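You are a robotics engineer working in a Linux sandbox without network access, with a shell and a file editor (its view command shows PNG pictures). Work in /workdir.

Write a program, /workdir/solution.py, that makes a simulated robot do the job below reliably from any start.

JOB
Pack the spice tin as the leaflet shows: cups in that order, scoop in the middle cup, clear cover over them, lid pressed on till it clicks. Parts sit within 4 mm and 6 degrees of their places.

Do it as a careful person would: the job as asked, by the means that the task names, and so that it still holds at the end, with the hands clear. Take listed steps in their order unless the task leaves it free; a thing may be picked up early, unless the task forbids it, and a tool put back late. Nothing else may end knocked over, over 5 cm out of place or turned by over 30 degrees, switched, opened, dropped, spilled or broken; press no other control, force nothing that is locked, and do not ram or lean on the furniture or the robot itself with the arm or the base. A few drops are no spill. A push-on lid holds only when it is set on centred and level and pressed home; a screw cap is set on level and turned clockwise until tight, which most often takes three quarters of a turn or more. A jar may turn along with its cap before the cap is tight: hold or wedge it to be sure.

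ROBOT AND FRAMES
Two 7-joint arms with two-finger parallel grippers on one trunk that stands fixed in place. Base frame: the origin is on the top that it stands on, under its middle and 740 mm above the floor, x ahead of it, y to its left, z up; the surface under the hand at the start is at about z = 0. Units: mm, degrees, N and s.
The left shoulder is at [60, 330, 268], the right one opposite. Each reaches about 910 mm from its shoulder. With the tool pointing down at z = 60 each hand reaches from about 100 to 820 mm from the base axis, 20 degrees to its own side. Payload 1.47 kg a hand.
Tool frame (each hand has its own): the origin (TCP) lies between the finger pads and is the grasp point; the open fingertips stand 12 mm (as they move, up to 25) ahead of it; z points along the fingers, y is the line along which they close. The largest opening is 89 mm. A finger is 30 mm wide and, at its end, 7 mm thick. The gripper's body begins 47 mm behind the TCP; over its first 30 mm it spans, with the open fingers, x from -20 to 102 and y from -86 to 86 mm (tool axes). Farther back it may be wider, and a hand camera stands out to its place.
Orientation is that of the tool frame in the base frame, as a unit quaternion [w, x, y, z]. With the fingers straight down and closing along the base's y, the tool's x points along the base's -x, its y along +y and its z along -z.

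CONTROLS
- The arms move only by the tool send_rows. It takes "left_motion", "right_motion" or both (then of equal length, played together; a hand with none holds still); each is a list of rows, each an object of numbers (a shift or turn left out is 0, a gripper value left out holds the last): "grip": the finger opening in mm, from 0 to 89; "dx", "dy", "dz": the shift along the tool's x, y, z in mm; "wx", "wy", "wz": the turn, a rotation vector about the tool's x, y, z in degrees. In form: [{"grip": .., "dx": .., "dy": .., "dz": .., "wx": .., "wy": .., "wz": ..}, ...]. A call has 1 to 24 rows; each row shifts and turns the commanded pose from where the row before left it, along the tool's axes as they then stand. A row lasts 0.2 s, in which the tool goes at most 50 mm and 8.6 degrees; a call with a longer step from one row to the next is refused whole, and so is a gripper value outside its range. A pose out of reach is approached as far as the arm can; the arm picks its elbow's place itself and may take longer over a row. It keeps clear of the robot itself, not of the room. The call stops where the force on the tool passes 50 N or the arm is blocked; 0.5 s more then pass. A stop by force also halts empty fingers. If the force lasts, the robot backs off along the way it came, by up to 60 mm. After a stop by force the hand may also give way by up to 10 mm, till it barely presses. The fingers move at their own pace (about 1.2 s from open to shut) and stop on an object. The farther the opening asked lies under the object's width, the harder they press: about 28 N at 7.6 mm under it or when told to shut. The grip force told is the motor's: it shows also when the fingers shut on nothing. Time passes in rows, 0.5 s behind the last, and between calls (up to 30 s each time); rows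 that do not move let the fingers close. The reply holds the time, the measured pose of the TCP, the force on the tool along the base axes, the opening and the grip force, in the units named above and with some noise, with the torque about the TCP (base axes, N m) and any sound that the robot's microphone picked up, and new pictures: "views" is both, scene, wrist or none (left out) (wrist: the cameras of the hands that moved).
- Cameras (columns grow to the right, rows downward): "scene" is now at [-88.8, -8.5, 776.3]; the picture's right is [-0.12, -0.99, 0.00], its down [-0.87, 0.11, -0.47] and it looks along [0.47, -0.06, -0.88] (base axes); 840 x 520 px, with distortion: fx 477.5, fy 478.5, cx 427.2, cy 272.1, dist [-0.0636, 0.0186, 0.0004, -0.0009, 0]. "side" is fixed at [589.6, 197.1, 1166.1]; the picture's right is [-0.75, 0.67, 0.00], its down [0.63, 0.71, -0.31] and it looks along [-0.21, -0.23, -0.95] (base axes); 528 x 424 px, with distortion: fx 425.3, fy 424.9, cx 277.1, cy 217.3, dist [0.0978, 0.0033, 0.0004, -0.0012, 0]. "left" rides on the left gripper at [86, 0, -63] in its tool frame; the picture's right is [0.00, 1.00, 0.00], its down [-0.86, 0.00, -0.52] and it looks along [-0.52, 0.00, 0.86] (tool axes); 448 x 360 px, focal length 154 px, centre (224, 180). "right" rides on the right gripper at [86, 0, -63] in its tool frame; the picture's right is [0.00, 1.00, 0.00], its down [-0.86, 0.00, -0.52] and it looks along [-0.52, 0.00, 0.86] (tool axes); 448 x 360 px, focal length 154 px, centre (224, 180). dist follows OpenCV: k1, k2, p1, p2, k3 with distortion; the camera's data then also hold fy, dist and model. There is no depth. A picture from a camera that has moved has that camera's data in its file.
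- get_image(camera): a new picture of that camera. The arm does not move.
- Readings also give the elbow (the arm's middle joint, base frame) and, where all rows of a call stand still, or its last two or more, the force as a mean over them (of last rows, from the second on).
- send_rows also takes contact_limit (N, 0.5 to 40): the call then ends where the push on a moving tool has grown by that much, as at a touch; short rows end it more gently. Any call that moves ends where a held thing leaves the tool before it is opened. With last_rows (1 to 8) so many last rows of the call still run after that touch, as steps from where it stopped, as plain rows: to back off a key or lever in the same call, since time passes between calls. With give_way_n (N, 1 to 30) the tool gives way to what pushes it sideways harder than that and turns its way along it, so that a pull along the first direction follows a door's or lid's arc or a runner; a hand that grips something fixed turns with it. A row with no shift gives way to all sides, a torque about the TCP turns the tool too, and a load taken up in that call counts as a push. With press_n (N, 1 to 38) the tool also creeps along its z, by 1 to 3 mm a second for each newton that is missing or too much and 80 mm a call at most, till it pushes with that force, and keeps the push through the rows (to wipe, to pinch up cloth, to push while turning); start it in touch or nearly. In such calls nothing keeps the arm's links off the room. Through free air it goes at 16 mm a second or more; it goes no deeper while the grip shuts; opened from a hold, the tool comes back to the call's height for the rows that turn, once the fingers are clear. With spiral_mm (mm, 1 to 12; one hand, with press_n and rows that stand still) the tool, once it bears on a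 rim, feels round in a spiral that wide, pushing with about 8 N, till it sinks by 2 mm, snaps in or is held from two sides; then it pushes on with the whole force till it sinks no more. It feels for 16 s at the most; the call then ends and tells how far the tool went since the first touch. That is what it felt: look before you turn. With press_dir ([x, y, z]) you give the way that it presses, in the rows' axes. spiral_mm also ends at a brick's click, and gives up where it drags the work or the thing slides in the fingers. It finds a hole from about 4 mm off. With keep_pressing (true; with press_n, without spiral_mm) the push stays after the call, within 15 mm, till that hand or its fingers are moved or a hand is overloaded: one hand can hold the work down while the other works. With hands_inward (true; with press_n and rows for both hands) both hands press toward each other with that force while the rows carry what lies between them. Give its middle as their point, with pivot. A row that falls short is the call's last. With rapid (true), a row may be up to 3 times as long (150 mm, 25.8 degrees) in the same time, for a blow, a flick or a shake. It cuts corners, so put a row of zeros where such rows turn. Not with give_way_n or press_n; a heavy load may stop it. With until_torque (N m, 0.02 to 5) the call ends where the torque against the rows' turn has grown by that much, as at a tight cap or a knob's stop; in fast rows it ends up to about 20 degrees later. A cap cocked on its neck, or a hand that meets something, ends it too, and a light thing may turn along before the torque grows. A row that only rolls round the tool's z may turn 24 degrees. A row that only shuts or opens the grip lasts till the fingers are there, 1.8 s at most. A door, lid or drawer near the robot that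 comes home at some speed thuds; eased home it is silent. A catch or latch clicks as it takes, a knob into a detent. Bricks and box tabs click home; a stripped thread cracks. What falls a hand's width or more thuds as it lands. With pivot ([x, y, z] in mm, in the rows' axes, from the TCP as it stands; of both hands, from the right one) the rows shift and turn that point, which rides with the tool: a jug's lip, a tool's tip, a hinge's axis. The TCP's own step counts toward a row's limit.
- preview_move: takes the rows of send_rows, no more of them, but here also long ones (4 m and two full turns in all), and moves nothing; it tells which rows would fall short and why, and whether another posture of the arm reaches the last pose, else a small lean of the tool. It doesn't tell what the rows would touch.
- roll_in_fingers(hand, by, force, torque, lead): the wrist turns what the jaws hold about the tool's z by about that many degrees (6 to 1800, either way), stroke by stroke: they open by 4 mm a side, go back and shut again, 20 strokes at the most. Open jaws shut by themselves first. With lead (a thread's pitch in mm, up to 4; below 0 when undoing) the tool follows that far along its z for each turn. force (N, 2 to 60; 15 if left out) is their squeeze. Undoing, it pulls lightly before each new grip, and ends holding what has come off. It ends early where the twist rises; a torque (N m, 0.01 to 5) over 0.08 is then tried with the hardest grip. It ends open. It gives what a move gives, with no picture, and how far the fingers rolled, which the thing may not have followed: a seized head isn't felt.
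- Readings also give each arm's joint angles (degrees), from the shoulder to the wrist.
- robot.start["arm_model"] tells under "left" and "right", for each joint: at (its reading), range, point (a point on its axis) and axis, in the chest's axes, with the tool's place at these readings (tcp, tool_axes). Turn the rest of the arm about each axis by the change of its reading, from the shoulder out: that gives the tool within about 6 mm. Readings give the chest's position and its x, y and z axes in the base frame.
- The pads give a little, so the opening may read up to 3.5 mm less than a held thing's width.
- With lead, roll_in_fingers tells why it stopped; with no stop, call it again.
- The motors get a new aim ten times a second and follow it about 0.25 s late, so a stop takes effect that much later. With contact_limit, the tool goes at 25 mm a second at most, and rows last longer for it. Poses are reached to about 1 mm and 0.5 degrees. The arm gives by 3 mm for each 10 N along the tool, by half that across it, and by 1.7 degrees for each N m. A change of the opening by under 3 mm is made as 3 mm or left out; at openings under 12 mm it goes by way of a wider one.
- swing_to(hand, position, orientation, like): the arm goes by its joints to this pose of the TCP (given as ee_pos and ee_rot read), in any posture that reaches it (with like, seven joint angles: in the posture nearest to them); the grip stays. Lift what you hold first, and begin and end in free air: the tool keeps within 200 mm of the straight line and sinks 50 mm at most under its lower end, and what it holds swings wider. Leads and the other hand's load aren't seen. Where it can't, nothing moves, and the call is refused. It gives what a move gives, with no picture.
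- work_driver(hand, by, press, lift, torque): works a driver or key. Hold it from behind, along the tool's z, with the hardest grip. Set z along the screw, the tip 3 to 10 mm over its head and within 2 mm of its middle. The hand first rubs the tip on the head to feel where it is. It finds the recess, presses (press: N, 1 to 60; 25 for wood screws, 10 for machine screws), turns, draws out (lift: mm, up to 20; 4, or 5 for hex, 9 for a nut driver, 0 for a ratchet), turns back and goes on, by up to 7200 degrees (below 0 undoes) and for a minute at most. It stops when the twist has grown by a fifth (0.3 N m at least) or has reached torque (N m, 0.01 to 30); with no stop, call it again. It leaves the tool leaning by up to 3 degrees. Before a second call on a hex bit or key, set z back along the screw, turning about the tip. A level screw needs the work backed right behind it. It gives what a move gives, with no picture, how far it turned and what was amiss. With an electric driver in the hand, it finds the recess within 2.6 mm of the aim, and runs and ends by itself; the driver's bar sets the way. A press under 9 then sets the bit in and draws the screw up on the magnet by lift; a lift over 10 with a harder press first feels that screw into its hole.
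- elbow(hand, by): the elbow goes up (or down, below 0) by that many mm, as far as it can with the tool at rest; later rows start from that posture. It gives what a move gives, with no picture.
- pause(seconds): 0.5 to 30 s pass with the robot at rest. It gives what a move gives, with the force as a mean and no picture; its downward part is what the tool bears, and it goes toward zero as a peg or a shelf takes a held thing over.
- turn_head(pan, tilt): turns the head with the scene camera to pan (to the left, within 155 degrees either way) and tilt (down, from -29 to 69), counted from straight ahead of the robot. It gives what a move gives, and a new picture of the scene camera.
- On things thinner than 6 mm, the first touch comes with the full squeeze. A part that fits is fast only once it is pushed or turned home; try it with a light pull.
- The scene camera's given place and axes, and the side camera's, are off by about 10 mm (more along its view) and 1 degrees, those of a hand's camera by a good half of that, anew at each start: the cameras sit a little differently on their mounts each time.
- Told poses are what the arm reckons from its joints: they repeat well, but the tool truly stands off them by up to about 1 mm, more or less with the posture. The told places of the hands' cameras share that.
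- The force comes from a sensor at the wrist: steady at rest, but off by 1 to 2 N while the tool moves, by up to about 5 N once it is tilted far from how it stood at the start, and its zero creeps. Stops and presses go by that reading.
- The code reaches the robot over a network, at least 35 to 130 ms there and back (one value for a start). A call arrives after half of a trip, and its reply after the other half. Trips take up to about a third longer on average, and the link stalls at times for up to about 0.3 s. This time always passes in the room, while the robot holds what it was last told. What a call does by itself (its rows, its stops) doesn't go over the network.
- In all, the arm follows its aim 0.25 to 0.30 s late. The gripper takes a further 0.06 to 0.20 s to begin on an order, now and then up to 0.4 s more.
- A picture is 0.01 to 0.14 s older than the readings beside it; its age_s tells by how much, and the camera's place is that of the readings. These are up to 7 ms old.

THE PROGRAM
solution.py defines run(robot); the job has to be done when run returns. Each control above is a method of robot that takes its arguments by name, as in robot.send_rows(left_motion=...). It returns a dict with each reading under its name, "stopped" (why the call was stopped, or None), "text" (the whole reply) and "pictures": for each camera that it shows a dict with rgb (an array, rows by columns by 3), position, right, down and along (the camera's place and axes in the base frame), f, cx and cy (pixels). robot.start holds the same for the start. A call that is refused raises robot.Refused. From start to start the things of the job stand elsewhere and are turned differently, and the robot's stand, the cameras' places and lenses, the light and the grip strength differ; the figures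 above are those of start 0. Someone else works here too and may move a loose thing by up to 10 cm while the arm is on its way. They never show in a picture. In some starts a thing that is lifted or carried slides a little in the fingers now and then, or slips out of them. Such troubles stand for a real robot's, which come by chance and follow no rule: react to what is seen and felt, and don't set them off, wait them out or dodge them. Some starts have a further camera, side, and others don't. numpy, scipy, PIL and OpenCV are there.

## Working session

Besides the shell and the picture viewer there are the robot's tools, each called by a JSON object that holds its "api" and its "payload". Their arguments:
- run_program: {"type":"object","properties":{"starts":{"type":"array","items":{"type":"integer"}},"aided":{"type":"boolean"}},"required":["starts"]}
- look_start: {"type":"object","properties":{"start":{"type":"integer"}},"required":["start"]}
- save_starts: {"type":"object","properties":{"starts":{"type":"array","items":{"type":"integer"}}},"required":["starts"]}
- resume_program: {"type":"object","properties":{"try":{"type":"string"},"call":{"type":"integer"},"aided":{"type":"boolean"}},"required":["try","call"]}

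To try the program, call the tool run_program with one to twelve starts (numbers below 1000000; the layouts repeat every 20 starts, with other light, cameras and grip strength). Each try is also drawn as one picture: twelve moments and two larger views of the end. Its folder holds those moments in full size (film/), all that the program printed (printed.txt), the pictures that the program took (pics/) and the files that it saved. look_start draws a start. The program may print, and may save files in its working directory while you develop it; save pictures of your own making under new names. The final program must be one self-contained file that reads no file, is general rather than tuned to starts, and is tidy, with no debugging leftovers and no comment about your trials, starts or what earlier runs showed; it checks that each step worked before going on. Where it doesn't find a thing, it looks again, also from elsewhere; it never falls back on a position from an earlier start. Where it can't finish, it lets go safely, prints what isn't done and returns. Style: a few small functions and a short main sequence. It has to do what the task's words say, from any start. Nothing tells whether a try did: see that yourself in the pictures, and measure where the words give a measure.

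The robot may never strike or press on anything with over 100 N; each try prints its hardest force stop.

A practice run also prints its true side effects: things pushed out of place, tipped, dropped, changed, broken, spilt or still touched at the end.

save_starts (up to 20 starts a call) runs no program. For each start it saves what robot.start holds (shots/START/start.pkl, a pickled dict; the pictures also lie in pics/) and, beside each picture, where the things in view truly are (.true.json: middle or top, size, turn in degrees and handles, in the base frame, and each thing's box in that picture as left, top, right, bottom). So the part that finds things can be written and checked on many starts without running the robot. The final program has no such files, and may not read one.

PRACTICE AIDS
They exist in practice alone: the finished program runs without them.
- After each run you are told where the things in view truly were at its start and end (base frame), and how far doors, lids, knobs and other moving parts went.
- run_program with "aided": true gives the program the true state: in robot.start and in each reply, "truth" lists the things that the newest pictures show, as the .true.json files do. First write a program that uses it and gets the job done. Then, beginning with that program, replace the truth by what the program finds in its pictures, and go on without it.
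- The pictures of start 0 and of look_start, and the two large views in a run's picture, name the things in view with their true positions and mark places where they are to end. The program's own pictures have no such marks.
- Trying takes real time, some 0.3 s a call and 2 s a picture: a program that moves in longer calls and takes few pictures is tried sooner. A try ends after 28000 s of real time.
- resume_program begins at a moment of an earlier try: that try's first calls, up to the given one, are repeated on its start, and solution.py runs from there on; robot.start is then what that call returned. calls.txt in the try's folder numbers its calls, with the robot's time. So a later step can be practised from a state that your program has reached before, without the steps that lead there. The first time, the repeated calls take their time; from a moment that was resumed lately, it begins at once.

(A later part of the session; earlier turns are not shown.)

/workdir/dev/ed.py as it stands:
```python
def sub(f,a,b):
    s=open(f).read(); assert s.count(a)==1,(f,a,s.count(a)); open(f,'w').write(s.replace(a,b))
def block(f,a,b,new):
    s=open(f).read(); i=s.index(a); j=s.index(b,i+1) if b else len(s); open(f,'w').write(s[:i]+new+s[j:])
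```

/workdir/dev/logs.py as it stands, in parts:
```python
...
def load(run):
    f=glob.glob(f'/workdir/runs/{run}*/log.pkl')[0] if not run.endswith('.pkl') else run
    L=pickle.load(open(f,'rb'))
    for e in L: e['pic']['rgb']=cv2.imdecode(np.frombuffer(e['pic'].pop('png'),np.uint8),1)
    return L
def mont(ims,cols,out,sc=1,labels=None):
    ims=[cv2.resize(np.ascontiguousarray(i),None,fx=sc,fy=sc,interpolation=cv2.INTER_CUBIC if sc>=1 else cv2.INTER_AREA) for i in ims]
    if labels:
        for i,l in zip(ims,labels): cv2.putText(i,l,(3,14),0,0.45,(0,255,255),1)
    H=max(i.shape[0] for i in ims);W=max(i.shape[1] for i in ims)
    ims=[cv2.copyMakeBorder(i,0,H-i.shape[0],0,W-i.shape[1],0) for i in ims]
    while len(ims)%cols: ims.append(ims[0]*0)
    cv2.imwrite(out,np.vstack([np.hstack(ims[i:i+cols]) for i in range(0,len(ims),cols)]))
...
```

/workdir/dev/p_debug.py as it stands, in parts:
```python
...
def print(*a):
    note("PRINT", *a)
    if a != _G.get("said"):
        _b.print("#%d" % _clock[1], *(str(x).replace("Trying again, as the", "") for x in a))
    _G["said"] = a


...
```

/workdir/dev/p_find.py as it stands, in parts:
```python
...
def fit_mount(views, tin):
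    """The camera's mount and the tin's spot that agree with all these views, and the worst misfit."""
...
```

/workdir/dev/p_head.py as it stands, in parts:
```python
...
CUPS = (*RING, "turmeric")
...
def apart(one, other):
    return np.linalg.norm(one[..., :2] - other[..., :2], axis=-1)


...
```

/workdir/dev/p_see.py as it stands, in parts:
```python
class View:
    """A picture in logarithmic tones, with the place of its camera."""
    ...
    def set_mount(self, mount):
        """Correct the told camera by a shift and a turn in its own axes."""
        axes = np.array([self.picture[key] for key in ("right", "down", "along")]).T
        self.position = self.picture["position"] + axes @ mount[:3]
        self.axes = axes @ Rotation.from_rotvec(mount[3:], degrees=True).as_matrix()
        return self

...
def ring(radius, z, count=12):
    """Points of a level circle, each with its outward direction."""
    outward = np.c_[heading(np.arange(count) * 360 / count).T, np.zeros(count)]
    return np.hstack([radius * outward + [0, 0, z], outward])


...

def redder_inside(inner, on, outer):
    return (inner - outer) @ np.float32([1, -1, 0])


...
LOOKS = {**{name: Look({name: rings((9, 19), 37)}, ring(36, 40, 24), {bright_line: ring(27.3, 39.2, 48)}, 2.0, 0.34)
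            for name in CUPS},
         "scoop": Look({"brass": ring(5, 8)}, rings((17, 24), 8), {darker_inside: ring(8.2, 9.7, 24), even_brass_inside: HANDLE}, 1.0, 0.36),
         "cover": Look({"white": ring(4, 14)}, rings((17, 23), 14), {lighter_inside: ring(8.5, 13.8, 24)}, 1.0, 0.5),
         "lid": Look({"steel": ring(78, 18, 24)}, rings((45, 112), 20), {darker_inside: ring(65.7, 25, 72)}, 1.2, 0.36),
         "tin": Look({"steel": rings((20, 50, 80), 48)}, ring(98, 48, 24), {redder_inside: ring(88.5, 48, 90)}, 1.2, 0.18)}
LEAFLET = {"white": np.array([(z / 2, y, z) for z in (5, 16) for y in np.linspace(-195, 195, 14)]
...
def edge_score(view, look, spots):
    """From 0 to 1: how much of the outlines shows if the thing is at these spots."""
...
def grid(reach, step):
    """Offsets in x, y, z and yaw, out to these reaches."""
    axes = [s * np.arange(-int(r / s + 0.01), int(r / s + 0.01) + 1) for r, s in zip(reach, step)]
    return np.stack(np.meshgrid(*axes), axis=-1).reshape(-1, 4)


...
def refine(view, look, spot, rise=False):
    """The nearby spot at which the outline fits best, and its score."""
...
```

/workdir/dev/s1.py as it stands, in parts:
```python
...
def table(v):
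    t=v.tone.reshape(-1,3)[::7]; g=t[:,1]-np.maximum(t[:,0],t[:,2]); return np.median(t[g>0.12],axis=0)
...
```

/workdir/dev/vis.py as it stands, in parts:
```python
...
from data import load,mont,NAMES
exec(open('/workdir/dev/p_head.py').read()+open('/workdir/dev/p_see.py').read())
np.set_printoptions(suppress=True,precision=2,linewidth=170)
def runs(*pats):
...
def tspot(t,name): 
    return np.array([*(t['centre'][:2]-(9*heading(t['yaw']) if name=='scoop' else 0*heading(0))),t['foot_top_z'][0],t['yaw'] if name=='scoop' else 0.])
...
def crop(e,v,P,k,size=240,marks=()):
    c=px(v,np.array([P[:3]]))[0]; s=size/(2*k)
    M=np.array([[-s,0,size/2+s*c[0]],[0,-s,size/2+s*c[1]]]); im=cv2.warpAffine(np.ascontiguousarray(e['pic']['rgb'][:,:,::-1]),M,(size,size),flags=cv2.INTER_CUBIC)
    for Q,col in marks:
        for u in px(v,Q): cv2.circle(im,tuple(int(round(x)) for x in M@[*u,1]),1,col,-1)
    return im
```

View /workdir/view/a.png

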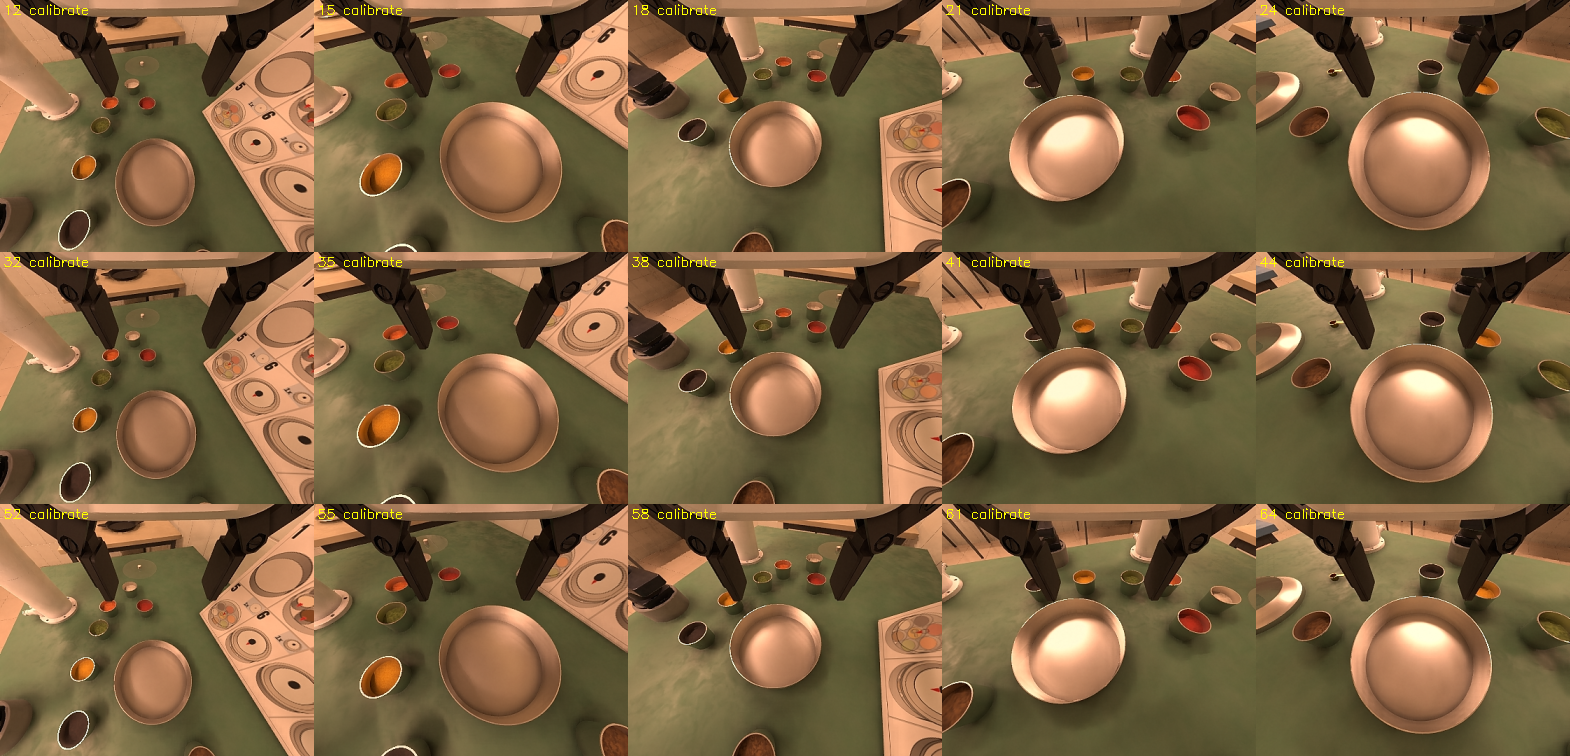

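```bash
cd /workdir; grep -h MOUNT runs/0{29,30,31,32,33}*/notes.txt | awk '{print $NF}' | sort -n | tr '\n' ' '; echo; cd dev; cat > s20.py <<'EOF'
from vis import *
exec(open('/workdir/dev/p_find.py').read())
for b,L in runs('033_start72'):
    E=[e for e in L if e['tag']=='calibrate'][:5]
    V=[View(e['pic']) for e in E]
    tin=tspot(E[0]['T']['tin'],'tin')
    m,t,w=fit_mount(V,tin.copy()); print(m,t-tin,w)
    ims=[]
    for e,v in zip(E,V):
        v.set_mount(m); s,sc=refine(v,LOOKS['tin'],t,True); print(s-t,sc)
        ims.append(crop(e,v,t+[0,0,48,0],110,520,[(ring(88.5,48,60)[:,:3]+s[:3],(255,0,0))]))
    mont(ims,3,'/workdir/view/a.png')
EOF
python s20.py
```

```text
inf inf inf 0.22 0.3 0.32 0.32 0.35 0.37 0.37 0.38 0.39 0.39 0.46 0.47 0.52 0.52 0.52 0.53 0.57 0.58 0.58 0.59 0.59 0.61 0.61 0.61 0.63 0.63 0.63 0.67 0.73 0.75 0.77 0.8 0.8 0.81 0.82 0.82 0.83 0.85 0.85 0.86 0.89 0.89 0.9 0.92 0.92 0.95 0.95 0.95 0.97 0.97 0.98 0.99 1.02 1.03 1.04 1.06 1.06 1.1 1.11 1.17 1.25 1.28 1.3 1.36 1.38 1.42 1.52 1.69 1.71 1.93 1.96 1.98 1.99 2.28 2.53 2.67 2.79 5.79 
[ 2.53 -3.75 -2.09  0.61  0.67 -0.05] [2.33 0.6  0.   0.  ] 2.494655170976813
[ 1.31 -0.65 -0.7   0.  ] 0.4980128
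[-0.5  -0.24  0.7   0.  ] 0.5451299
[ 1.18  0.61 -1.34  0.  ] 0.46051568
[-0.09  0.34  2.12  0.  ] 0.48777744
[-0.32  0.7  -1.84  0.  ] 0.54730785
```

View /workdir/view/a.png

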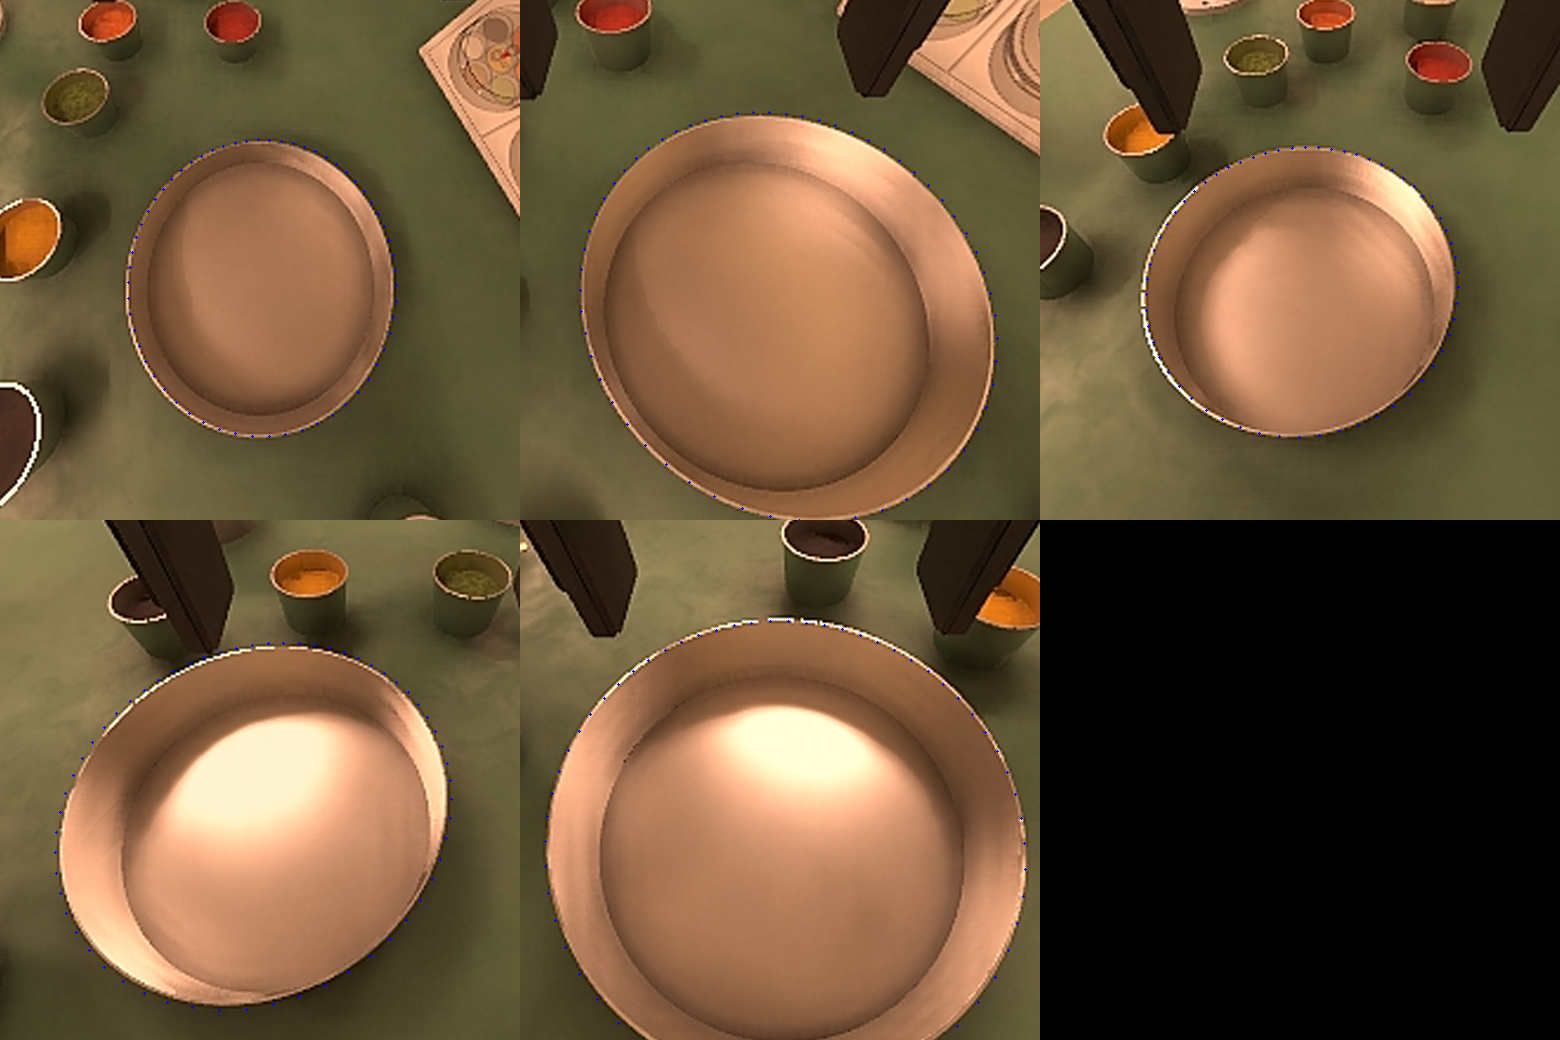

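```bash
cd /workdir/dev; cat > s21.py <<'EOF'
import vis
from vis import *
exec(open('/workdir/dev/p_find.py').read(),vis.__dict__)
import pickle
sets=[]
if not os.path.exists('/tmp/cal.pkl'):
  for b,L in runs('029*','030*','031*','032*','033_start72'):
    for cam in('left','right'):
        E=[e for e in L if e['tag']=='calibrate' and e['cam']==cam][:5]
        A=[e for e in L if e['cam']==cam and e['tag'].split()[0] in('aim',) and e['tag'].split()[-1] in CUPS and e['state'][cam+'_ee_pos'][2]<90][:5]
        if len(E)>=4: sets.append((b,cam,E,A))
  pickle.dump(sets,open('/tmp/cal.pkl','wb'))
sets=pickle.load(open('/tmp/cal.pkl','rb'))
def mix(w): return lambda i,o,u:(i-u)@np.float32(w)
def step(i,o,u): return np.linalg.norm(i-u,axis=-1)/1.7
R=lambda r:ring(r,48,90)
base=LOOKS['tin']
variants={'red':({redder_inside:R(88.5)},1.2),
 'mix.3':({mix([1.1,-.9,.1]):R(88.5)},1.2),
 'mix.6':({mix([1.2,-.8,.2]):R(88.5)},1.2),
 'red+light':({redder_inside:R(88.5),lighter_inside:R(88.8)},1.2),
 'red+step':({redder_inside:R(88.5),step:R(88.8)},1.2),
 'red+line':({redder_inside:R(88.5),bright_line:R(87.8)},1.2),
}
for k in sys.argv[1:]:
    ed,gap=variants[k]
    LOOKS['tin']=base._replace(edges=ed,gap=gap,enough=0.1)
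    out=[]
    for b,cam,E,A in sets:
        tin=tspot(E[-1]['T']['tin'],'tin')
        if apart(tin,tspot(E[0]['T']['tin'],'tin'))>2: continue
        m,t,w=vis.fit_mount([View(e['pic']) for e in E],tin.copy())
        errs=[]
        for e in A:
            n=e['tag'].split()[-1]; s=tspot(e['T'][n],n)
            if s[2]==0: errs.append(apart(refine(View(e['pic'],m),LOOKS[n],s)[0],s))
        out.append((w,apart(t,tin),np.mean(errs) if errs else np.nan,b[-2:]=='72' and cam=='left'))
    o=np.array(out,float)
    print(k,'worst',np.percentile(o[:,0],[50,90,100]),'tin',np.percentile(o[:,1],[50,90,100]),'cup',np.nanpercentile(o[:,2],[50,90,100]),'72:',o[o[:,3]>0,:2].ravel(),flush=True)
EOF
python s21.py; (python s21.py red mix.3 mix.6 & python s21.py red+light red+step red+line; wait)
```

```text
red worst [0.91 1.66 2.49] tin [1.19 1.92 2.68] cup [1.24 1.67 2.64] 72: [2.49 2.4 ]
red+light worst [0.39 0.62 0.93] tin [1.06 1.6  2.26] cup [1.06 1.46 1.87] 72: [0.61 1.25]
mix.3 worst [0.42 0.85 1.18] tin [0.97 1.57 2.08] cup [1.05 1.39 1.81] 72: [0.3  0.68]
mix.6 worst [0.43 0.72 0.97] tin [1.01 1.54 2.07] cup [1.04 1.35 1.86] 72: [0.45 0.57]
red+step worst [0.37 0.79 2.26] tin [1.09 1.76 2.24] cup [1.09 1.48 1.85] 72: [1.44 1.97]
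red+line worst [0.37 0.72 0.91] tin [0.99 1.61 2.14] cup [1.32 1.64 2.54] 72: [0.68 0.86]
```

```bash
cd /workdir/dev; cat > s22.py <<'EOF'
import vis
from vis import *
exec(open('/workdir/dev/p_find.py').read(),vis.__dict__)
def mix(w): return lambda i,o,u:(i-u)@np.float32(w)
R=lambda r:ring(r,48,90)
base=LOOKS['tin']
W={'red':[1,-1,0],'mix.3':[1.1,-.9,.1],'mix.6':[1.2,-.8,.2]}
res={k:[] for k in W}
for b,L in runs(*sys.argv[1:]):
  for k,w in W.items():
    look=LOOKS['tin']=base._replace(edges={mix(w):R(88.5)})
    for cam in('left','right'):
        E=[e for e in L if e['tag']=='calibrate' and e['cam']==cam][:5]
        if len(E)<4: continue
        tin=tspot(E[-1]['T']['tin'],'tin')
        m,t,w=vis.fit_mount([View(e['pic']) for e in E],tin.copy())
        for e in L:
            if e['cam']==cam and e['tag'].split()[0]=='align' and not e['tag'].endswith('lid'):
                tin=tspot(e['T']['tin'],'tin'); v=View(e['pic'],m)
                s,sc=refine(v,look,tin)
                far=tin+grid((60,60,0,0),(3,3,1,1)); far=far[apart(far,tin)>8]
                n=e['tag'].split()[-1]
                res[k].append((apart(s,tin),sc,edge_score(v,look,far).max(),n=='cover'))
for k,r in res.items():
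    r=np.array(r,float); c=r[:,3]>0
    print(k,len(r),'err',np.percentile(r[~c,0],[50,90,100]),'score',np.percentile(r[~c,1],[0,5,50]),'false',np.percentile(r[~c,2],[50,95,100]),'| cover err',np.percentile(r[c,0],[50,90,100]),'score',np.percentile(r[c,1],[0,5,50]))
EOF
(python s22.py '029*' & python s22.py '030*' '031*'; wait)
```

```text
Traceback (most recent call last):
  File "/workdir/dev/s22.py", line 26, in <module>
    print(k,len(r),'err',np.percentile(r[~c,0],[50,90,100]),'score',np.percentile(r[~c,1],[0,5,50]),'false',np.percentile(r[~c,2],[50,95,100]),'| cover err',np.percentile(r[c,0],[50,90,100]),'score',np.percentile(r[c,1],[0,5,50]))
                                                                                                                                                             ~~~~~~~~~~~~~^^^^^^^^^^^^^^^^^^^^
IndexError: index -1 is out of bounds for axis 0 with size 0
Traceback (most recent call last):
  File "/workdir/dev/s22.py", line 26, in <module>
    print(k,len(r),'err',np.percentile(r[~c,0],[50,90,100]),'score',np.percentile(r[~c,1],[0,5,50]),'false',np.percentile(r[~c,2],[50,95,100]),'| cover err',np.percentile(r[c,0],[50,90,100]),'score',np.percentile(r[c,1],[0,5,50]))
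                                                                                                                                                             ~~~~~~~~~~~~~^^^^^^^^^^^^^^^^^^^^
IndexError: index -1 is out of bounds for axis 0 with size 0
```

```bash
cd /workdir/dev; python - <<'EOF'
from ed import *
sub('s22.py',"and not e['tag'].endswith('lid')","and e['T']['lid']['foot_top_z'][0]<10")
sub('s22.py',"n=='cover'","e['T']['cover']['foot_top_z'][0]>20")
EOF
(python s22.py '029*' & python s22.py '030*' '031*'; wait)
```

```text
red 103 err [1.15 2.13 2.91] score [0.28 0.29 0.36] false [0.11 0.19 0.24] | cover err [1.65 2.18 2.25] score [0.32 0.33 0.35]
mix.3 103 err [1.09 1.89 2.61] score [0.38 0.4  0.47] false [0.11 0.16 0.18] | cover err [1.17 1.84 1.91] score [0.48 0.48 0.5 ]
mix.6 103 err [1.13 1.9  2.78] score [0.43 0.44 0.53] false [0.12 0.16 0.18] | cover err [1.21 1.66 1.85] score [0.54 0.54 0.56]
red 218 err [1.18 1.94 3.2 ] score [0.25 0.27 0.36] false [0.11 0.17 0.21] | cover err [1.27 1.82 2.  ] score [0.26 0.3  0.35]
mix.3 218 err [1.11 1.63 2.27] score [0.36 0.4  0.47] false [0.11 0.15 0.17] | cover err [1.15 1.72 1.93] score [0.43 0.45 0.51]
mix.6 218 err [1.09 1.6  2.5 ] score [0.42 0.46 0.52] false [0.12 0.16 0.17] | cover err [0.99 1.7  2.  ] score [0.5  0.52 0.56]
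```

```bash
cd /workdir/dev; python - <<'EOF'
from ed import *
sub('p_see.py','''def redder_inside(inner, on, outer):
    return (inner - outer) @ np.float32([1, -1, 0])''','''def steel_inside(inner, on, outer):
    """Steel is lighter and redder than the table."""
    return (inner - outer) @ np.float32([1.2, -0.8, 0.2])''')
sub('p_see.py','{redder_inside: ring(88.5, 48, 90)}, 1.2, 0.18)','{steel_inside: ring(88.5, 48, 90)}, 1.2, 0.27)')
EOF
cd ..; for r in 69 70 71 73 74 75 79 80; do echo == $r; grep -E "ALLROUND|ASIDE|PRINT|FAILED|STOPPED|HEARD" runs/033_start$r/notes.txt | sed 's/array//g; s/  */ /g' | cut -c1-175 | head -32; done
```

```text
== 69
 100.4 #79 follow left [368.4 -0.1 52.8 120. 0. ] FAILED miss [ 0.1 -0.3 5.2] 55.0
 253.2 #204 PLAN chilli left 55.5 [197.6 453. 54.5 90. 18. ] [280. 381. 112.5 90. 18. ] ASIDE
 272.3 #218 follow left [280. 381. 49.8 90. 18. ] FAILED miss [ 0.3 -0.3 5.2] 54.2
 323.6 #264 PRINT Trying again, as the turmeric has left the fingers.
 342.1 #282 ALLROUND turmeric err [ 1.2 -0. 0.3] mouth [402.7 155.4 40.3] tilt 1.71 0 head 38.44 score 0.7
 359.2 #299 PRINT Trying again, as the turmeric has left the fingers.
 377.7 #317 ALLROUND turmeric err [-3.6 0. -0.6] mouth [367.5 100.9 69.2] tilt 9.6 0 head -19.23 score 0.38
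 393.6 #334 PRINT Trying again, as the turmeric has left the fingers.
 412.2 #352 ALLROUND turmeric err [ 0.9 -0. -2.8] mouth [357.1 78.2 81.2] tilt 2.18 0 head -71.73 score 0.51
 428.5 #369 PRINT Trying again, as the turmeric has left the fingers.
 446.5 #387 ALLROUND turmeric err [-0.1 -1. 0.2] mouth [337. 40.1 63.3] tilt 36.49 38 head -114.1 score 0.39
 446.5 #388 PLAN turmeric left 55.5 [ 338.5 43.4 77. -114.1 0. ] [417.8 192.2 114.7 -45. -36.5] ASIDE
 470.1 #399 follow left [417.8 192.2 44.1 -45. -36.5] FAILED miss [ 0.8 -0.2 6.2] 55.0
 492.1 #417 ALLROUND turmeric err [-0.8 -0.1 1.5] mouth [425.9 184.3 41.4] tilt 2.56 0 head 31.53 score 0.73
 514.6 #437 follow left [339.9 49.4 66.6 75. 0. ] FAILED miss [-0.6 -0.3 0. ] 54.2
 586.0 #496 follow left [340.8 49.6 71.4 75. 0. ] FAILED miss [-0.7 -0.4 5. ] 17.2
 630.0 #529 follow right [340.3 49.6 91.2 -60. 0. ] FAILED miss [ 0.8 -0.3 6. ] 28.1
 638.4 #531 HEARD snap
 652.8 #543 PRINT GOOD len 0.3, fen 1.9, cum 0.5, ura 1.1, mus 2.3, chi 0.5, tur 0.0, sco 2.2 +1deg, cov 0.0, lid 0.0 turn 0
== 70
 126.2 #94 PLAN lentil left 55.5 [ 23.1 211.8 54.5 -120. 18. ] [ 189.5 89.1 112.5 -120. 18. ] ASIDE
 145.8 #108 STOPPED stopped in row 6 (left hand): the held thing left the tool; the commanded pose is now the measured one [156.0, 140.3, 114.6] [251.4, -620.9, 379.9]
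 146.9 #109 follow left [ 189.5 89.1 114.4 -120. 18. ] FAILED miss [-33.5 51. 0.3] 44.0
 146.9 #109 PRINT Trying again, as the lentil has left the fingers.
 171.3 #130 ALLROUND lentil err [ 0.9 -1.5 -0.5] mouth [ 77.6 207. 39.5] tilt 2.53 0 head 41.26 score 0.72
 174.9 #134 PLAN lentil left 55.5 [ 76.4 207.1 54.5 -74.9 18. ] [190.3 89. 112.5 -75. 18. ] ASIDE
 199.3 #149 follow left [190.3 89. 50.2 -75. 18. ] FAILED miss [ 0.2 -0.9 4.9] 54.5
 228.2 #173 follow left [ 294. -139.3 53.2 -60. 0. ] FAILED miss [ 0.1 -0.2 5.1] 55.5
 425.6 #333 PRINT Trying again, as the turmeric has left the fingers.
 444.2 #351 ALLROUND turmeric err [-0.4 -0.9 -2.4] mouth [ 225.3 -100.8 81.6] tilt 3.29 0 head -47.76 score 0.59
 461.0 #368 PRINT Trying again, as the turmeric has left the fingers.
 479.6 #386 ALLROUND turmeric err [ 0.4 -1.9 -2. ] mouth [236.1 -97.3 81.9] tilt 5.17 0 head 18.21 score 0.53
 496.2 #403 PRINT Trying again, as the turmeric has left the fingers.
 514.8 #421 ALLROUND turmeric err [ 1.6 -1.8 0.3] mouth [275.8 -89.2 63.9] tilt 34.13 37 head -2.33 score 0.38
 514.8 #422 PLAN turmeric right 55.5 [272.4 -89.1 77.6 -2.3 0. ] [180.7 47.4 114.3 105. -34.1] ASIDE
 539.5 #433 follow right [180.7 47.4 44.5 105. -34.1] FAILED miss [ 0.2 -0.2 7.4] 54.8
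 573.1 #455 ALLROUND turmeric err [-0.1 -0.3 0.8] mouth [179.5 55.2 40.8] tilt 2.21 0 head -44.85 score 0.74
 616.2 #489 PLAN scoop right 19.6 [ 176.3 -321.7 32.3 -21.9 26. ] [ 283.1 -280.8 90.3 -15. 26. ] ASIDE
 622.1 #494 follow right [ 176.3 -320.1 75. -21.9 26. ] FAILED miss [ 0.3 -1. 25.5] 61.5
 622.1 #494 PRINT Trying again, as the right hand did not get through.
 627.6 #501 PLAN scoop right 19.6 [ 176.5 -319. 32.3 8.5 26. ] [ 283.1 -279.2 90.3 15. 26. ] ASIDE
 648.8 #515 follow right [ 283.1 -279.2 27.4 15. 26. ] FAILED miss [ 0.6 -0. 4.9] 19.5
 712.8 #567 follow left [265.8 -88.3 70.6 45. 0. ] FAILED miss [0.2 0.2 7. ] 17.2
 756.4 #599 follow right [265.9 -89.7 90.7 -60. 0. ] FAILED miss [-0.1 -0. 7.8] 27.5
 764.9 #601 HEARD snap
 778.6 #613 PRINT GOOD len 1.2, fen 0.3, cum 1.5, ura 0.3, mus 0.3, chi 2.1, tur 1.0, sco 1.0 +0deg, cov 1.0, lid 0.0 turn 0
== 71
 117.1 #86 follow left [318.7 4.6 52.7 -60. 0. ] FAILED miss [0.2 0.5 5.2] 55.6
 131.3 #101 PRINT Trying again, as the fennel has been moved.
 151.3 #119 ALLROUND fennel err [-0.4 -0.5 -1.7] mouth [442.3 278.7 38.3] tilt 3.11 0 head -46.16 score 0.67
 211.1 #166 PRINT Trying again, as the cumin has left the fingers.
 230.4 #184 ALLROUND cumin err [-1.3 -1.1 -0.2] mouth [270.8 2.2 75.5] tilt 38.44 39 head -12.69 score 0.46
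 230.4 #185 PLAN cumin right 55.5 [267. 3. 89.1 -12.7 0. ] [150. -3.4 114.9 90. -38.4] ASIDE
 259.3 #197 follow right [150. -3.4 44.3 90. -38.4] FAILED miss [0. 0.6 5. ] 55.6
 282.5 #213 ALLROUND cumin err [ 0.7 0. -1.5] mouth [152.9 9.7 38.5] tilt 3.55 0 head -13.18 score 0.7
 310.1 #242 PLAN urad left 55.5 [ 44.7 191.8 54.5 -60. 18. ] [260.5 219.1 112.5 -60. 18. ] ASIDE
 331.7 #256 follow left [260.5 219.1 49.9 -60. 18. ] FAILED miss [-0.2 0.3 4.8] 54.8
 371.0 #293 PLAN mustard right 55.5 [ 191.5 -210.4 54.5 -30. 18. ] [ 230.9 -180.5 112.5 -30. 18. ] ASIDE
 390.2 #307 follow right [ 230.9 -180.5 49.3 -30. 18. ] FAILED miss [-0.3 0.1 4.8] 54.8
 561.5 #444 follow left [289.1 55.3 71. 60. 0. ] FAILED miss [ 0.5 -0.6 5.2] 17.3
 603.7 #476 follow right [290. 55.8 90.3 -60. 0. ] FAILED miss [-0.9 -0.8 6.5] 27.5
 612.2 #478 HEARD snap
 625.8 #490 PRINT GOOD len 0.3, fen 1.7, cum 0.5, ura 0.3, mus 2.8, chi 1.1, tur 1.4, sco 1.2 -5deg, cov 1.0, lid 0.0 turn 0
== 73
 89.8 #68 follow left [416. 9.5 53.3 120. 0. ] FAILED miss [-0.1 0.1 5. ] 55.8
 134.2 #107 PLAN cumin right 55.5 [ 114.4 -172.4 54.5 0. 18. ] [141. -80. 112.5 0. 18. ] ASIDE
 153.7 #121 follow right [141. -80. 49.5 0. 18. ] FAILED miss [0.2 1.2 5.2] 55.1
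 172.3 #141 PRINT Trying again, as the cumin has left the fingers.
 199.6 #163 ALLROUND cumin err [ 0.3 0.6 -1.1] mouth [243.3 61.7 38.8] tilt 4.17 0 head 49.52 score 0.7
 221.2 #181 PRINT Trying again, as the cumin has left the fingers.
 240.9 #199 ALLROUND cumin err [-2.4 0.7 1.9] mouth [224.3 65.1 41.6] tilt 10.66 0 head 42.22 score 0.64
 262.9 #217 PRINT Trying again, as the cumin has left the fingers.
 282.6 #235 ALLROUND cumin err [ 0.8 -0.7 0.4] mouth [260.8 65.6 40.2] tilt 7.05 0 head 66.42 score 0.62
 293.3 #243 PRINT Trying again, as the cumin has been moved.
 314.2 #262 ALLROUND cumin err [ 1. 0.7 -1.4] mouth [214.3 111.7 38.6] tilt 3.7 0 head -2.5 score 0.7
 336.9 #280 PRINT Trying again, as the cumin has left the fingers.
 356.5 #298 ALLROUND cumin err [-1.7 1.3 -4.1] mouth [347.1 65.4 26.4] tilt 88.52 84 head -8.44 score 0.59
 356.5 #298 PRINT Trying again, as no hand gets a grip on it.
 375.4 #316 ALLROUND cumin err [ 0.5 0.8 -2.2] mouth [349. 64.5 30.3] tilt 82.72 84 head -9.75 score 0.47
 375.4 #316 PRINT Trying again, as no hand gets a grip on it.
 394.4 #334 ALLROUND cumin err [ 0.4 1.1 -2.3] mouth [349. 65.1 30.2] tilt 82.75 84 head -8.83 score 0.56
 394.4 #334 PRINT Trying again, as no hand gets a grip on it.
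 398.9 #337 PRINT Giving up, as the cumin does not get to its place. Not packed: cumin, urad, mustard, chilli, turmeric, scoop, cover, lid.
 409.0 #341 PRINT BAD len 0.8, fen 0.3, cum 8.0 z-8, ura 273.3 z-4, mus 364.9 z-4, chi 294.3 z-4, tur 261.1 z-4, sco 317.8 z-30 +115deg, cov 442.1 z-44, lid 531.2 z-40 turn 0
== 74
 83.2 #64 STOPPED stopped in row 5 (left hand): the held thing left the tool; the commanded pose is now the measured one [345.4, 139.9, 112.0] [247.0, -620.3, 377.4]
 84.2 #65 follow left [345.4 139.4 111.7 -60. 0. ] FAILED miss [0.1 0.4 0.2] 44.0
 84.2 #65 PRINT Trying again, as the lentil has left the fingers.
 104.9 #83 ALLROUND lentil err [-0.1 0.4 -2.4] mouth [305.3 116.5 37.6] tilt 1.15 0 head 6.96 score 0.72
 128.2 #101 PRINT Trying again, as the lentil has left the fingers.
 157.5 #123 ALLROUND lentil err [ 1. -0.1 -1.8] mouth [ 497.2 -161.1 38.2] tilt 0.57 0 head 2.69 score 0.74
 176.2 #140 PRINT Trying again, as the lentil has left the fingers.
 194.7 #158 ALLROUND lentil err [-1.6 1.6 0.6] mouth [ 471.9 -231.3 40.4] tilt 9.17 0 head -37.65 score 0.7
 215.0 #175 PRINT Trying again, as the lentil has left the fingers.
 234.5 #193 ALLROUND lentil err [ 0.1 1.1 -1.5] mouth [ 451.8 -284.9 38.5] tilt 0.81 0 head 178.86 score 0.74
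 255.2 #210 PRINT Trying again, as the lentil has left the fingers.
 275.1 #228 ALLROUND lentil err [-0.2 2. -1.1] mouth [ 387.3 -239.3 30.5] tilt 85.22 84 head 132.49 score 0.52
 275.1 #228 PRINT Trying again, as no hand gets a grip on it.
 294.8 #246 ALLROUND lentil err [-1.2 1.5 -0.9] mouth [ 386.8 -239.5 31.7] tilt 82.57 84 head 131.12 score 0.52
 294.8 #246 PRINT Trying again, as no hand gets a grip on it.
 314.2 #264 ALLROUND lentil err [-0.4 1.6 -1.5] mouth [ 387.5 -239.4 30.7] tilt 83.84 84 head 131.2 score 0.59
 314.2 #264 PRINT Trying again, as no hand gets a grip on it.
 333.6 #282 ALLROUND lentil err [-0.6 2.1 -0.9] mouth [ 387.1 -239.2 31.7] tilt 82.51 84 head 132.14 score 0.56
 333.6 #282 PRINT Trying again, as no hand gets a grip on it.
 338.4 #285 PRINT Giving up, as the lentil does not get to its place. Not packed: lentil, fennel, cumin, urad, mustard, chilli, turmeric, scoop, cover, lid.
 347.7 #289 PRINT BAD len 23.7 z-9, fen 228.6 z-4, cum 161.2 z-4, ura 167.6 z-4, mus 249.9 z-4, chi 211.0 z-4, tur 173.0 z-4, sco 362.3 z-30 -90deg, cov 400.6 z-44, lid 440.6 
== 75
 69.8 #54 PLAN lentil left 55.5 [166.3 399.4 54.5 60. 18. ] [260.5 440.9 112.5 60. 18. ] ASIDE
 89.9 #69 follow left [260.5 440.9 48.9 60. 18. ] FAILED miss [-0.1 0.6 5.2] 55.2
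 117.5 #93 follow left [271.4 100. 52.1 120. 0. ] FAILED miss [-0. -0.2 5.4] 55.2
 173.5 #144 PRINT Trying again, as the cumin has left the fingers.
 199.7 #165 ALLROUND cumin err [ 1.2 -1.4 -2. ] mouth [251.6 31.1 37.9] tilt 1.65 0 head -52.65 score 0.66
 221.1 #183 PRINT Trying again, as the cumin has left the fingers.
 244.6 #204 ALLROUND cumin err [ 1. 0.5 -3.5] mouth [241.3 185.2 30. ] tilt 79.98 84 head 92.04 score 0.47
 244.6 #205 PLAN cumin left 55.5 [241.6 177.2 43.7 92. 0. ] [306.4 6.3 117.4 -60. -55. ] ASIDE
 280.5 #218 follow left [306.4 6.3 32.6 -60. -55. ] FAILED miss [-0.3 0.4 14. ] 55.6
 301.0 #239 ALLROUND cumin err [ 0.2 -1. -2.5] mouth [309.6 1.8 37.5] tilt 1.32 0 head -24.62 score 0.71
 362.5 #303 PRINT Trying again, as it found no way there; nothing moved.
 366.6 #313 PRINT Trying again, as it found no way there; nothing moved.
 370.8 #323 PRINT Trying again, as it found no way there; nothing moved.
 398.9 #346 ALLROUND mustard err [-3.3 1.6 0.3] mouth [190. -16.6 40.1] tilt 8.34 0 head 37.99 score 0.68
 563.6 #478 follow left [244.4 150.6 70.6 75. 0. ] FAILED miss [ 0.2 -0.3 4.6] 17.6
 605.4 #510 follow right [243.5 149.5 91.2 -45. 0. ] FAILED miss [0. 0.3 5.9] 28.0
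 613.7 #512 HEARD snap
 628.5 #524 PRINT GOOD len 0.3, fen 1.8, cum 0.5, ura 2.2, mus 0.3, chi 0.5, tur 1.4, sco 1.0 +0deg, cov 1.0, lid 0.0 turn 0
== 79
 93.7 #70 follow left [364.1 148.2 52.5 120. 0. ] FAILED miss [-0.3 0.4 4.9] 55.1
 104.3 #80 PLAN fennel left 55.5 [144.1 510.2 54.5 90. 18. ] [200. 511. 112.5 90. 18. ] ASIDE
 123.6 #94 follow left [200. 511. 49.3 90. 18. ] FAILED miss [0.7 0.9 5. ] 55.5
 158.6 #127 PLAN cumin left 55.5 [170. 226.7 54.5 15. 18. ] [181. 130.3 112.5 15. 18. ] ASIDE
 179.3 #141 follow left [181. 130.3 50. 15. 18. ] FAILED miss [-0.2 0. 4.9] 54.7
 212.3 #174 PLAN urad left 55.5 [206.7 351.6 54.5 -0. 18. ] [261. 440. 112.5 0. 18. ] ASIDE
 231.8 #188 follow left [261. 440. 50. 0. 18.] FAILED miss [ 0.5 -0.1 5.1] 55.5
 339.8 #269 PRINT Trying again, as the chilli has left the fingers.
 358.5 #287 ALLROUND chilli err [ 0.7 1.3 -0.3] mouth [426.6 272.2 39.7] tilt 2.64 0 head -4.12 score 0.67
 377.0 #304 PRINT Trying again, as the chilli has left the fingers.
 398.3 #322 ALLROUND chilli err [-0.2 0.2 -1.2] mouth [464.3 237.1 38.7] tilt 2.85 0 head 123.8 score 0.77
 405.0 #331 PRINT Trying again, as the chilli has been moved.
 425.3 #349 ALLROUND chilli err [ 0.5 0.6 -2.1] mouth [441. 300.1 37.9] tilt 2.04 0 head 48.13 score 0.75
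 445.8 #366 PRINT Trying again, as the chilli has left the fingers.
 467.3 #384 ALLROUND chilli err [ 4. 1. -2.2] mouth [477.4 227.2 37.8] tilt 1.65 180 head 168.54 score 0.4
 562.2 #470 PRINT Trying again, as the chilli is nowhere to be seen.
 587.9 #491 ALLROUND chilli err [-2.4 -4.3 -0.1] mouth [474. 222. 39.7] tilt 6.93 180 head 7.25 score 0.46
 689.4 #580 PRINT Trying again, as the chilli is nowhere to be seen.
 713.8 #600 ALLROUND chilli err [-1.3 -3.9 -0.9] mouth [474.1 222.8 39.1] tilt 4.58 180 head 27.56 score 0.49
 802.1 #681 PRINT Trying again, as the chilli is nowhere to be seen.
 826.4 #701 ALLROUND chilli err [-1.3 -3.8 -0.9] mouth [474.1 223.3 39.1] tilt 4.89 180 head 37.87 score 0.44
 928.0 #790 PRINT Trying again, as the chilli is nowhere to be seen.
 951.9 #810 ALLROUND chilli err [-1.5 -4.3 -0.6] mouth [474.3 222.4 39.3] tilt 5.41 180 head 21.3 score 0.47
1050.6 #898 PRINT Trying again, as the chilli is nowhere to be seen.
1053.8 #901 PRINT Giving up, as the chilli does not get to its place. Not packed: chilli, turmeric, scoop, cover, lid.
1056.0 #904 PRINT BAD len 0.8, fen 1.2, cum 1.1, ura 0.8, mus 1.4, chi 87.4 z-4, tur 259.4 z-4, sco 396.9 z-30 +91deg, cov 426.2 z-44, lid 420.7 z-40 turn 0
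== 80
 116.7 #90 follow left [ 395.9 -125.4 53.4 -60. 0. ] FAILED miss [ 0.2 -0.3 5.1] 55.6
 125.1 #100 PLAN fennel left 55.5 [155.2 255.8 55.3 -60. 26. ] [230.9 178.5 113.3 -60. 26. ] ASIDE
 144.1 #114 follow left [230.9 178.5 50.7 -60. 26. ] FAILED miss [-0.1 0.1 5.3] 54.9
 236.5 #190 PRINT Trying again, as the urad has left the fingers.
 257.4 #208 ALLROUND urad err [-0.4 -0.8 1.1] mouth [340.6 41.8 40.9] tilt 7.83 0 head 67.88 score 0.62
 278.0 #226 PRINT Trying again, as the urad has left the fingers.
 298.9 #244 ALLROUND urad err [-0.3 0.1 -0.8] mouth [326.2 78.7 27.7] tilt 82.91 84 head 100.11 score 0.61
 298.9 #245 PLAN urad left 55.5 [327.7 70.5 41.4 100.1 0. ] [313. 81.9 117.4 -15. -55. ] ASIDE
 322.6 #256 follow left [313. 81.9 31. -15. -55. ] FAILED miss [ 0.6 -0.7 15.5] 55.6
 345.4 #274 ALLROUND urad err [-0.3 -0.5 -1.6] mouth [320.4 80.2 38.4] tilt 2.77 0 head 47.93 score 0.62
 383.8 #307 PLAN mustard right 55.5 [ 172.7 -410.4 54.5 -60. 18. ] [ 280.5 -400.9 112.5 -60. 18. ] ASIDE
 403.9 #322 follow right [ 280.5 -400.9 49.4 -60. 18. ] FAILED miss [-0.4 -0.5 5.2] 54.2
 477.3 #382 PLAN turmeric right 55.5 [ 183.3 -227.6 54.5 75. 18. ] [ 230.3 -179. 112.5 75. 18. ] ASIDE
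 497.6 #396 follow right [ 230.3 -179. 49.6 75. 18. ] FAILED miss [0.6 0.1 5. ] 55.6
 584.9 #473 follow left [366.1 -75.5 70.4 60. 0. ] FAILED miss [-0.1 -0.2 7.1] 17.5
 628.0 #506 follow right [366.2 -73.8 91.1 -75. 0. ] FAILED miss [ 0.1 -0.5 7. ] 28.0
 636.3 #508 HEARD snap
 651.1 #521 PRINT GOOD len 1.7, fen 0.3, cum 0.5, ura 0.8, mus 0.3, chi 1.1, tur 1.4, sco 1.4 +0deg, cov 1.4, lid 0.0 turn 0
```

```bash
cd /workdir; sed 's/array//g; s/  */ /g' runs/033_start75/notes.txt | awk '{n=substr($2,2)+0; if(n>=284&&n<=330)print}' | cut -c1-200; sed -n 290,326p runs/033_start75/calls.txt | cut -c1-150
```

```text
 347.8 #285 follow left [215.2 199. 111.7 -60. 0. ] miss [-0.4 0.4 -0.7] 55.6
 347.8 #286 tin tin (([0.3, 0.4, 0. , 0. ]), ([-0.7, 0.2, 0. , 0. ])) 0
 347.8 #286 held urad (([-1.7, -1.6, 0.2, 0. ]), ([-1.8, -0.8, 0. , 0. ])) 1
 348.9 #287 follow left [216.1 200.3 111.7 -60. 0. ] miss [ 1.2 -0.4 0.1] 55.6
 348.9 #288 tin tin (([0.3, 0.3, 0. , 0. ]), ([-0. , -0.1, 0. , 0. ])) 0
 348.9 #288 held urad (([-0. , -1.5, 0. , 0. ]), ([-0.6, -0.2, 0. , 0. ])) 1
 353.5 #289 follow left [215.5 199.9 67.8 -60. 0. ] miss [-0.7 0.2 0.8] 55.6
 353.5 #289 lower urad 14 14.8 [0.3, 0.3, -0.9] [-0.04, 0.04, 0.0]
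 354.7 #290 grip 62.6 62.0
 357.5 #292 follow left [214.8 200.1 110. -60.1 0.1] miss [0.1 0.3 0. ] 62.0
 358.8 #294 follow left [216.4 197.5 137.3 -60.1 0. ] miss [-0.3 0.3 0.4] 88.1
 358.8 #295 tin tin (([ 0.5, -0.1, 0. , 0. ]), ([ 0.2, -0.4, 0. , 0. ])) 0
 358.8 #295 sight urad True [214.8 200.4 4. 0. ] err [-0.2 -0.6 0. 0. ] tilt 0 off place [0. 1.7 0. 0. ]
 359.9 #296 follow left [216.4 197.5 150. -60.1 0. ] miss [ 0.8 -0.7 -0.6] 88.1
 359.9 #297 preview: left hand would fall short: row 3 (row 3: joint 6, 7 at its end (1 is at the shoulder); short by 16.0 mm and 5.0 degrees; another posture of the arm r
 359.9 #298 preview: left hand would fall short: row 2 (row 2: joint 6, 7 at its end (1 is at the shoulder); short by 19.0 mm and 5.0 degrees; another posture of the arm r
 359.9 #299 preview: left hand would fall short: row 3 (row 3: joint 6, 7 at its end (1 is at the shoulder); short by 18.0 mm and 5.0 degrees; another posture of the arm r
 359.9 #300 preview: left hand would fall short: row 3 (row 3: joint 6, 7 at its end (1 is at the shoulder); short by 20.0 mm and 5.0 degrees; another posture of the arm r
 359.9 #301 preview: left hand would fall short: row 2 (row 2: joint 6, 7 at its end (1 is at the shoulder); short by 22.0 mm and 6.0 degrees; another posture of the arm r
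 362.5 #302 follow left [216.4 197.5 380. -60.1 0. ] miss [0.4 0.8 0.1] 88.1
 362.5 #303 PRINT Trying again, as it found no way there; nothing moved.
 364.3 #305 grip 98.1 88.1
 365.3 #306 follow left [216.8 198.3 379.9 -59.7 -0.1] miss [0. 0. 0.] 88.1
 365.3 #307 preview: left hand would fall short: row 3 (row 3: joint 6, 7 at its end (1 is at the shoulder); short by 22.0 mm and 7.0 degrees; another posture of the arm r
 365.3 #308 preview: left hand would fall short: row 2 (row 2: joint 6, 7 at its end (1 is at the shoulder); short by 24.0 mm and 8.0 degrees; another posture of the arm r
 365.3 #309 preview: left hand would fall short: row 3 (row 3: joint 6, 7 at its end (1 is at the shoulder); short by 26.0 mm and 8.0 degrees; another posture of the arm r
 365.3 #310 preview: left hand would fall short: row 3 (row 3: joint 6, 7 at its end (1 is at the shoulder); short by 28.0 mm and 8.0 degrees; another posture of the arm r
 365.3 #311 preview: left hand would fall short: row 2 (row 2: joint 6, 7 at its end (1 is at the shoulder); short by 40.0 mm and 11.0 degrees; another posture of the arm 
 366.6 #312 follow left [216.8 198.3 380. -59.7 -0.1] miss [ 0. 0. -0.1] 88.1
 366.6 #313 PRINT Trying again, as it found no way there; nothing moved.
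 368.4 #315 grip 98.1 88.1
 369.4 #316 follow left [216.8 198.3 379.9 -59.7 -0.1] miss [0. 0. 0.] 88.1
 369.4 #317 preview: left hand would fall short: row 3 (row 3: joint 6, 7 at its end (1 is at the shoulder); short by 22.0 mm and 7.0 degrees; another posture of the arm r
 369.4 #318 preview: left hand would fall short: row 2 (row 2: joint 6, 7 at its end (1 is at the shoulder); short by 24.0 mm and 8.0 degrees; another posture of the arm r
 369.4 #319 preview: left hand would fall short: row 3 (row 3: joint 6, 7 at its end (1 is at the shoulder); short by 26.0 mm and 8.0 degrees; another posture of the arm r
 369.4 #320 preview: left hand would fall short: row 3 (row 3: joint 6, 7 at its end (1 is at the shoulder); short by 28.0 mm and 8.0 degrees; another posture of the arm r
 369.4 #321 preview: left hand would fall short: row 2 (row 2: joint 6, 7 at its end (1 is at the shoulder); short by 40.0 mm and 11.0 degrees; another posture of the arm 
 370.8 #322 follow left [216.8 198.3 380. -59.7 -0.1] miss [ 0.2 -0.8 -0.2] 88.1
 370.8 #323 PRINT Trying again, as it found no way there; nothing moved.
 372.6 #325 grip 98.1 88.1
 373.6 #326 follow left [217. 197.5 379.8 -59.7 -0.2] miss [0.1 0. 0. ] 88.1
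 373.6 #327 preview: left hand would fall short: row 3 (row 3: joint 6, 7 at its end (1 is at the shoulder); short by 22.0 mm and 7.0 degrees; another posture of the arm r
 373.6 #328 preview: left hand would fall short: row 3 (row 3: joint 6, 7 at its end (1 is at the shoulder); short by 23.0 mm and 7.0 degrees; another posture of the arm r
 373.6 #329 preview: left hand would fall short: row 3 (row 3: joint 6, 7 at its end (1 is at the shoulder); short by 26.0 mm and 8.0 degrees; another posture of the arm r
 373.6 #330 preview: left hand would fall short: row 3 (row 3: joint 6, 7 at its end (1 is at the shoulder); short by 28.0 mm and 8.0 degrees; another posture of the arm r
290 354.7 s send_rows
291 355.7 s send_rows
292 357.5 s send_rows
293 357.6 s preview_move
294 358.8 s send_rows
295 358.8 s get_image
296 359.9 s send_rows
297 359.9 s preview_move
298 360.0 s preview_move
299 360.1 s preview_move
300 360.2 s preview_move
301 360.5 s preview_move
302 362.5 s send_rows
303 363.5 s send_rows
304 364.3 s send_rows
305 365.3 s send_rows
306 365.4 s preview_move
307 365.4 s preview_move
308 365.5 s preview_move
309 365.6 s preview_move
310 365.6 s preview_move
311 366.6 s send_rows
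312 367.7 s send_rows
313 368.4 s send_rows
314 369.4 s send_rows
315 369.5 s preview_move
316 369.6 s preview_move
317 369.7 s preview_move
318 369.7 s preview_move
319 369.8 s preview_move
320 370.8 s send_rows
321 371.8 s send_rows
322 372.6 s send_rows
323 373.6 s send_rows
324 373.7 s preview_move
325 373.8 s preview_move
326 373.8 s preview_move
```

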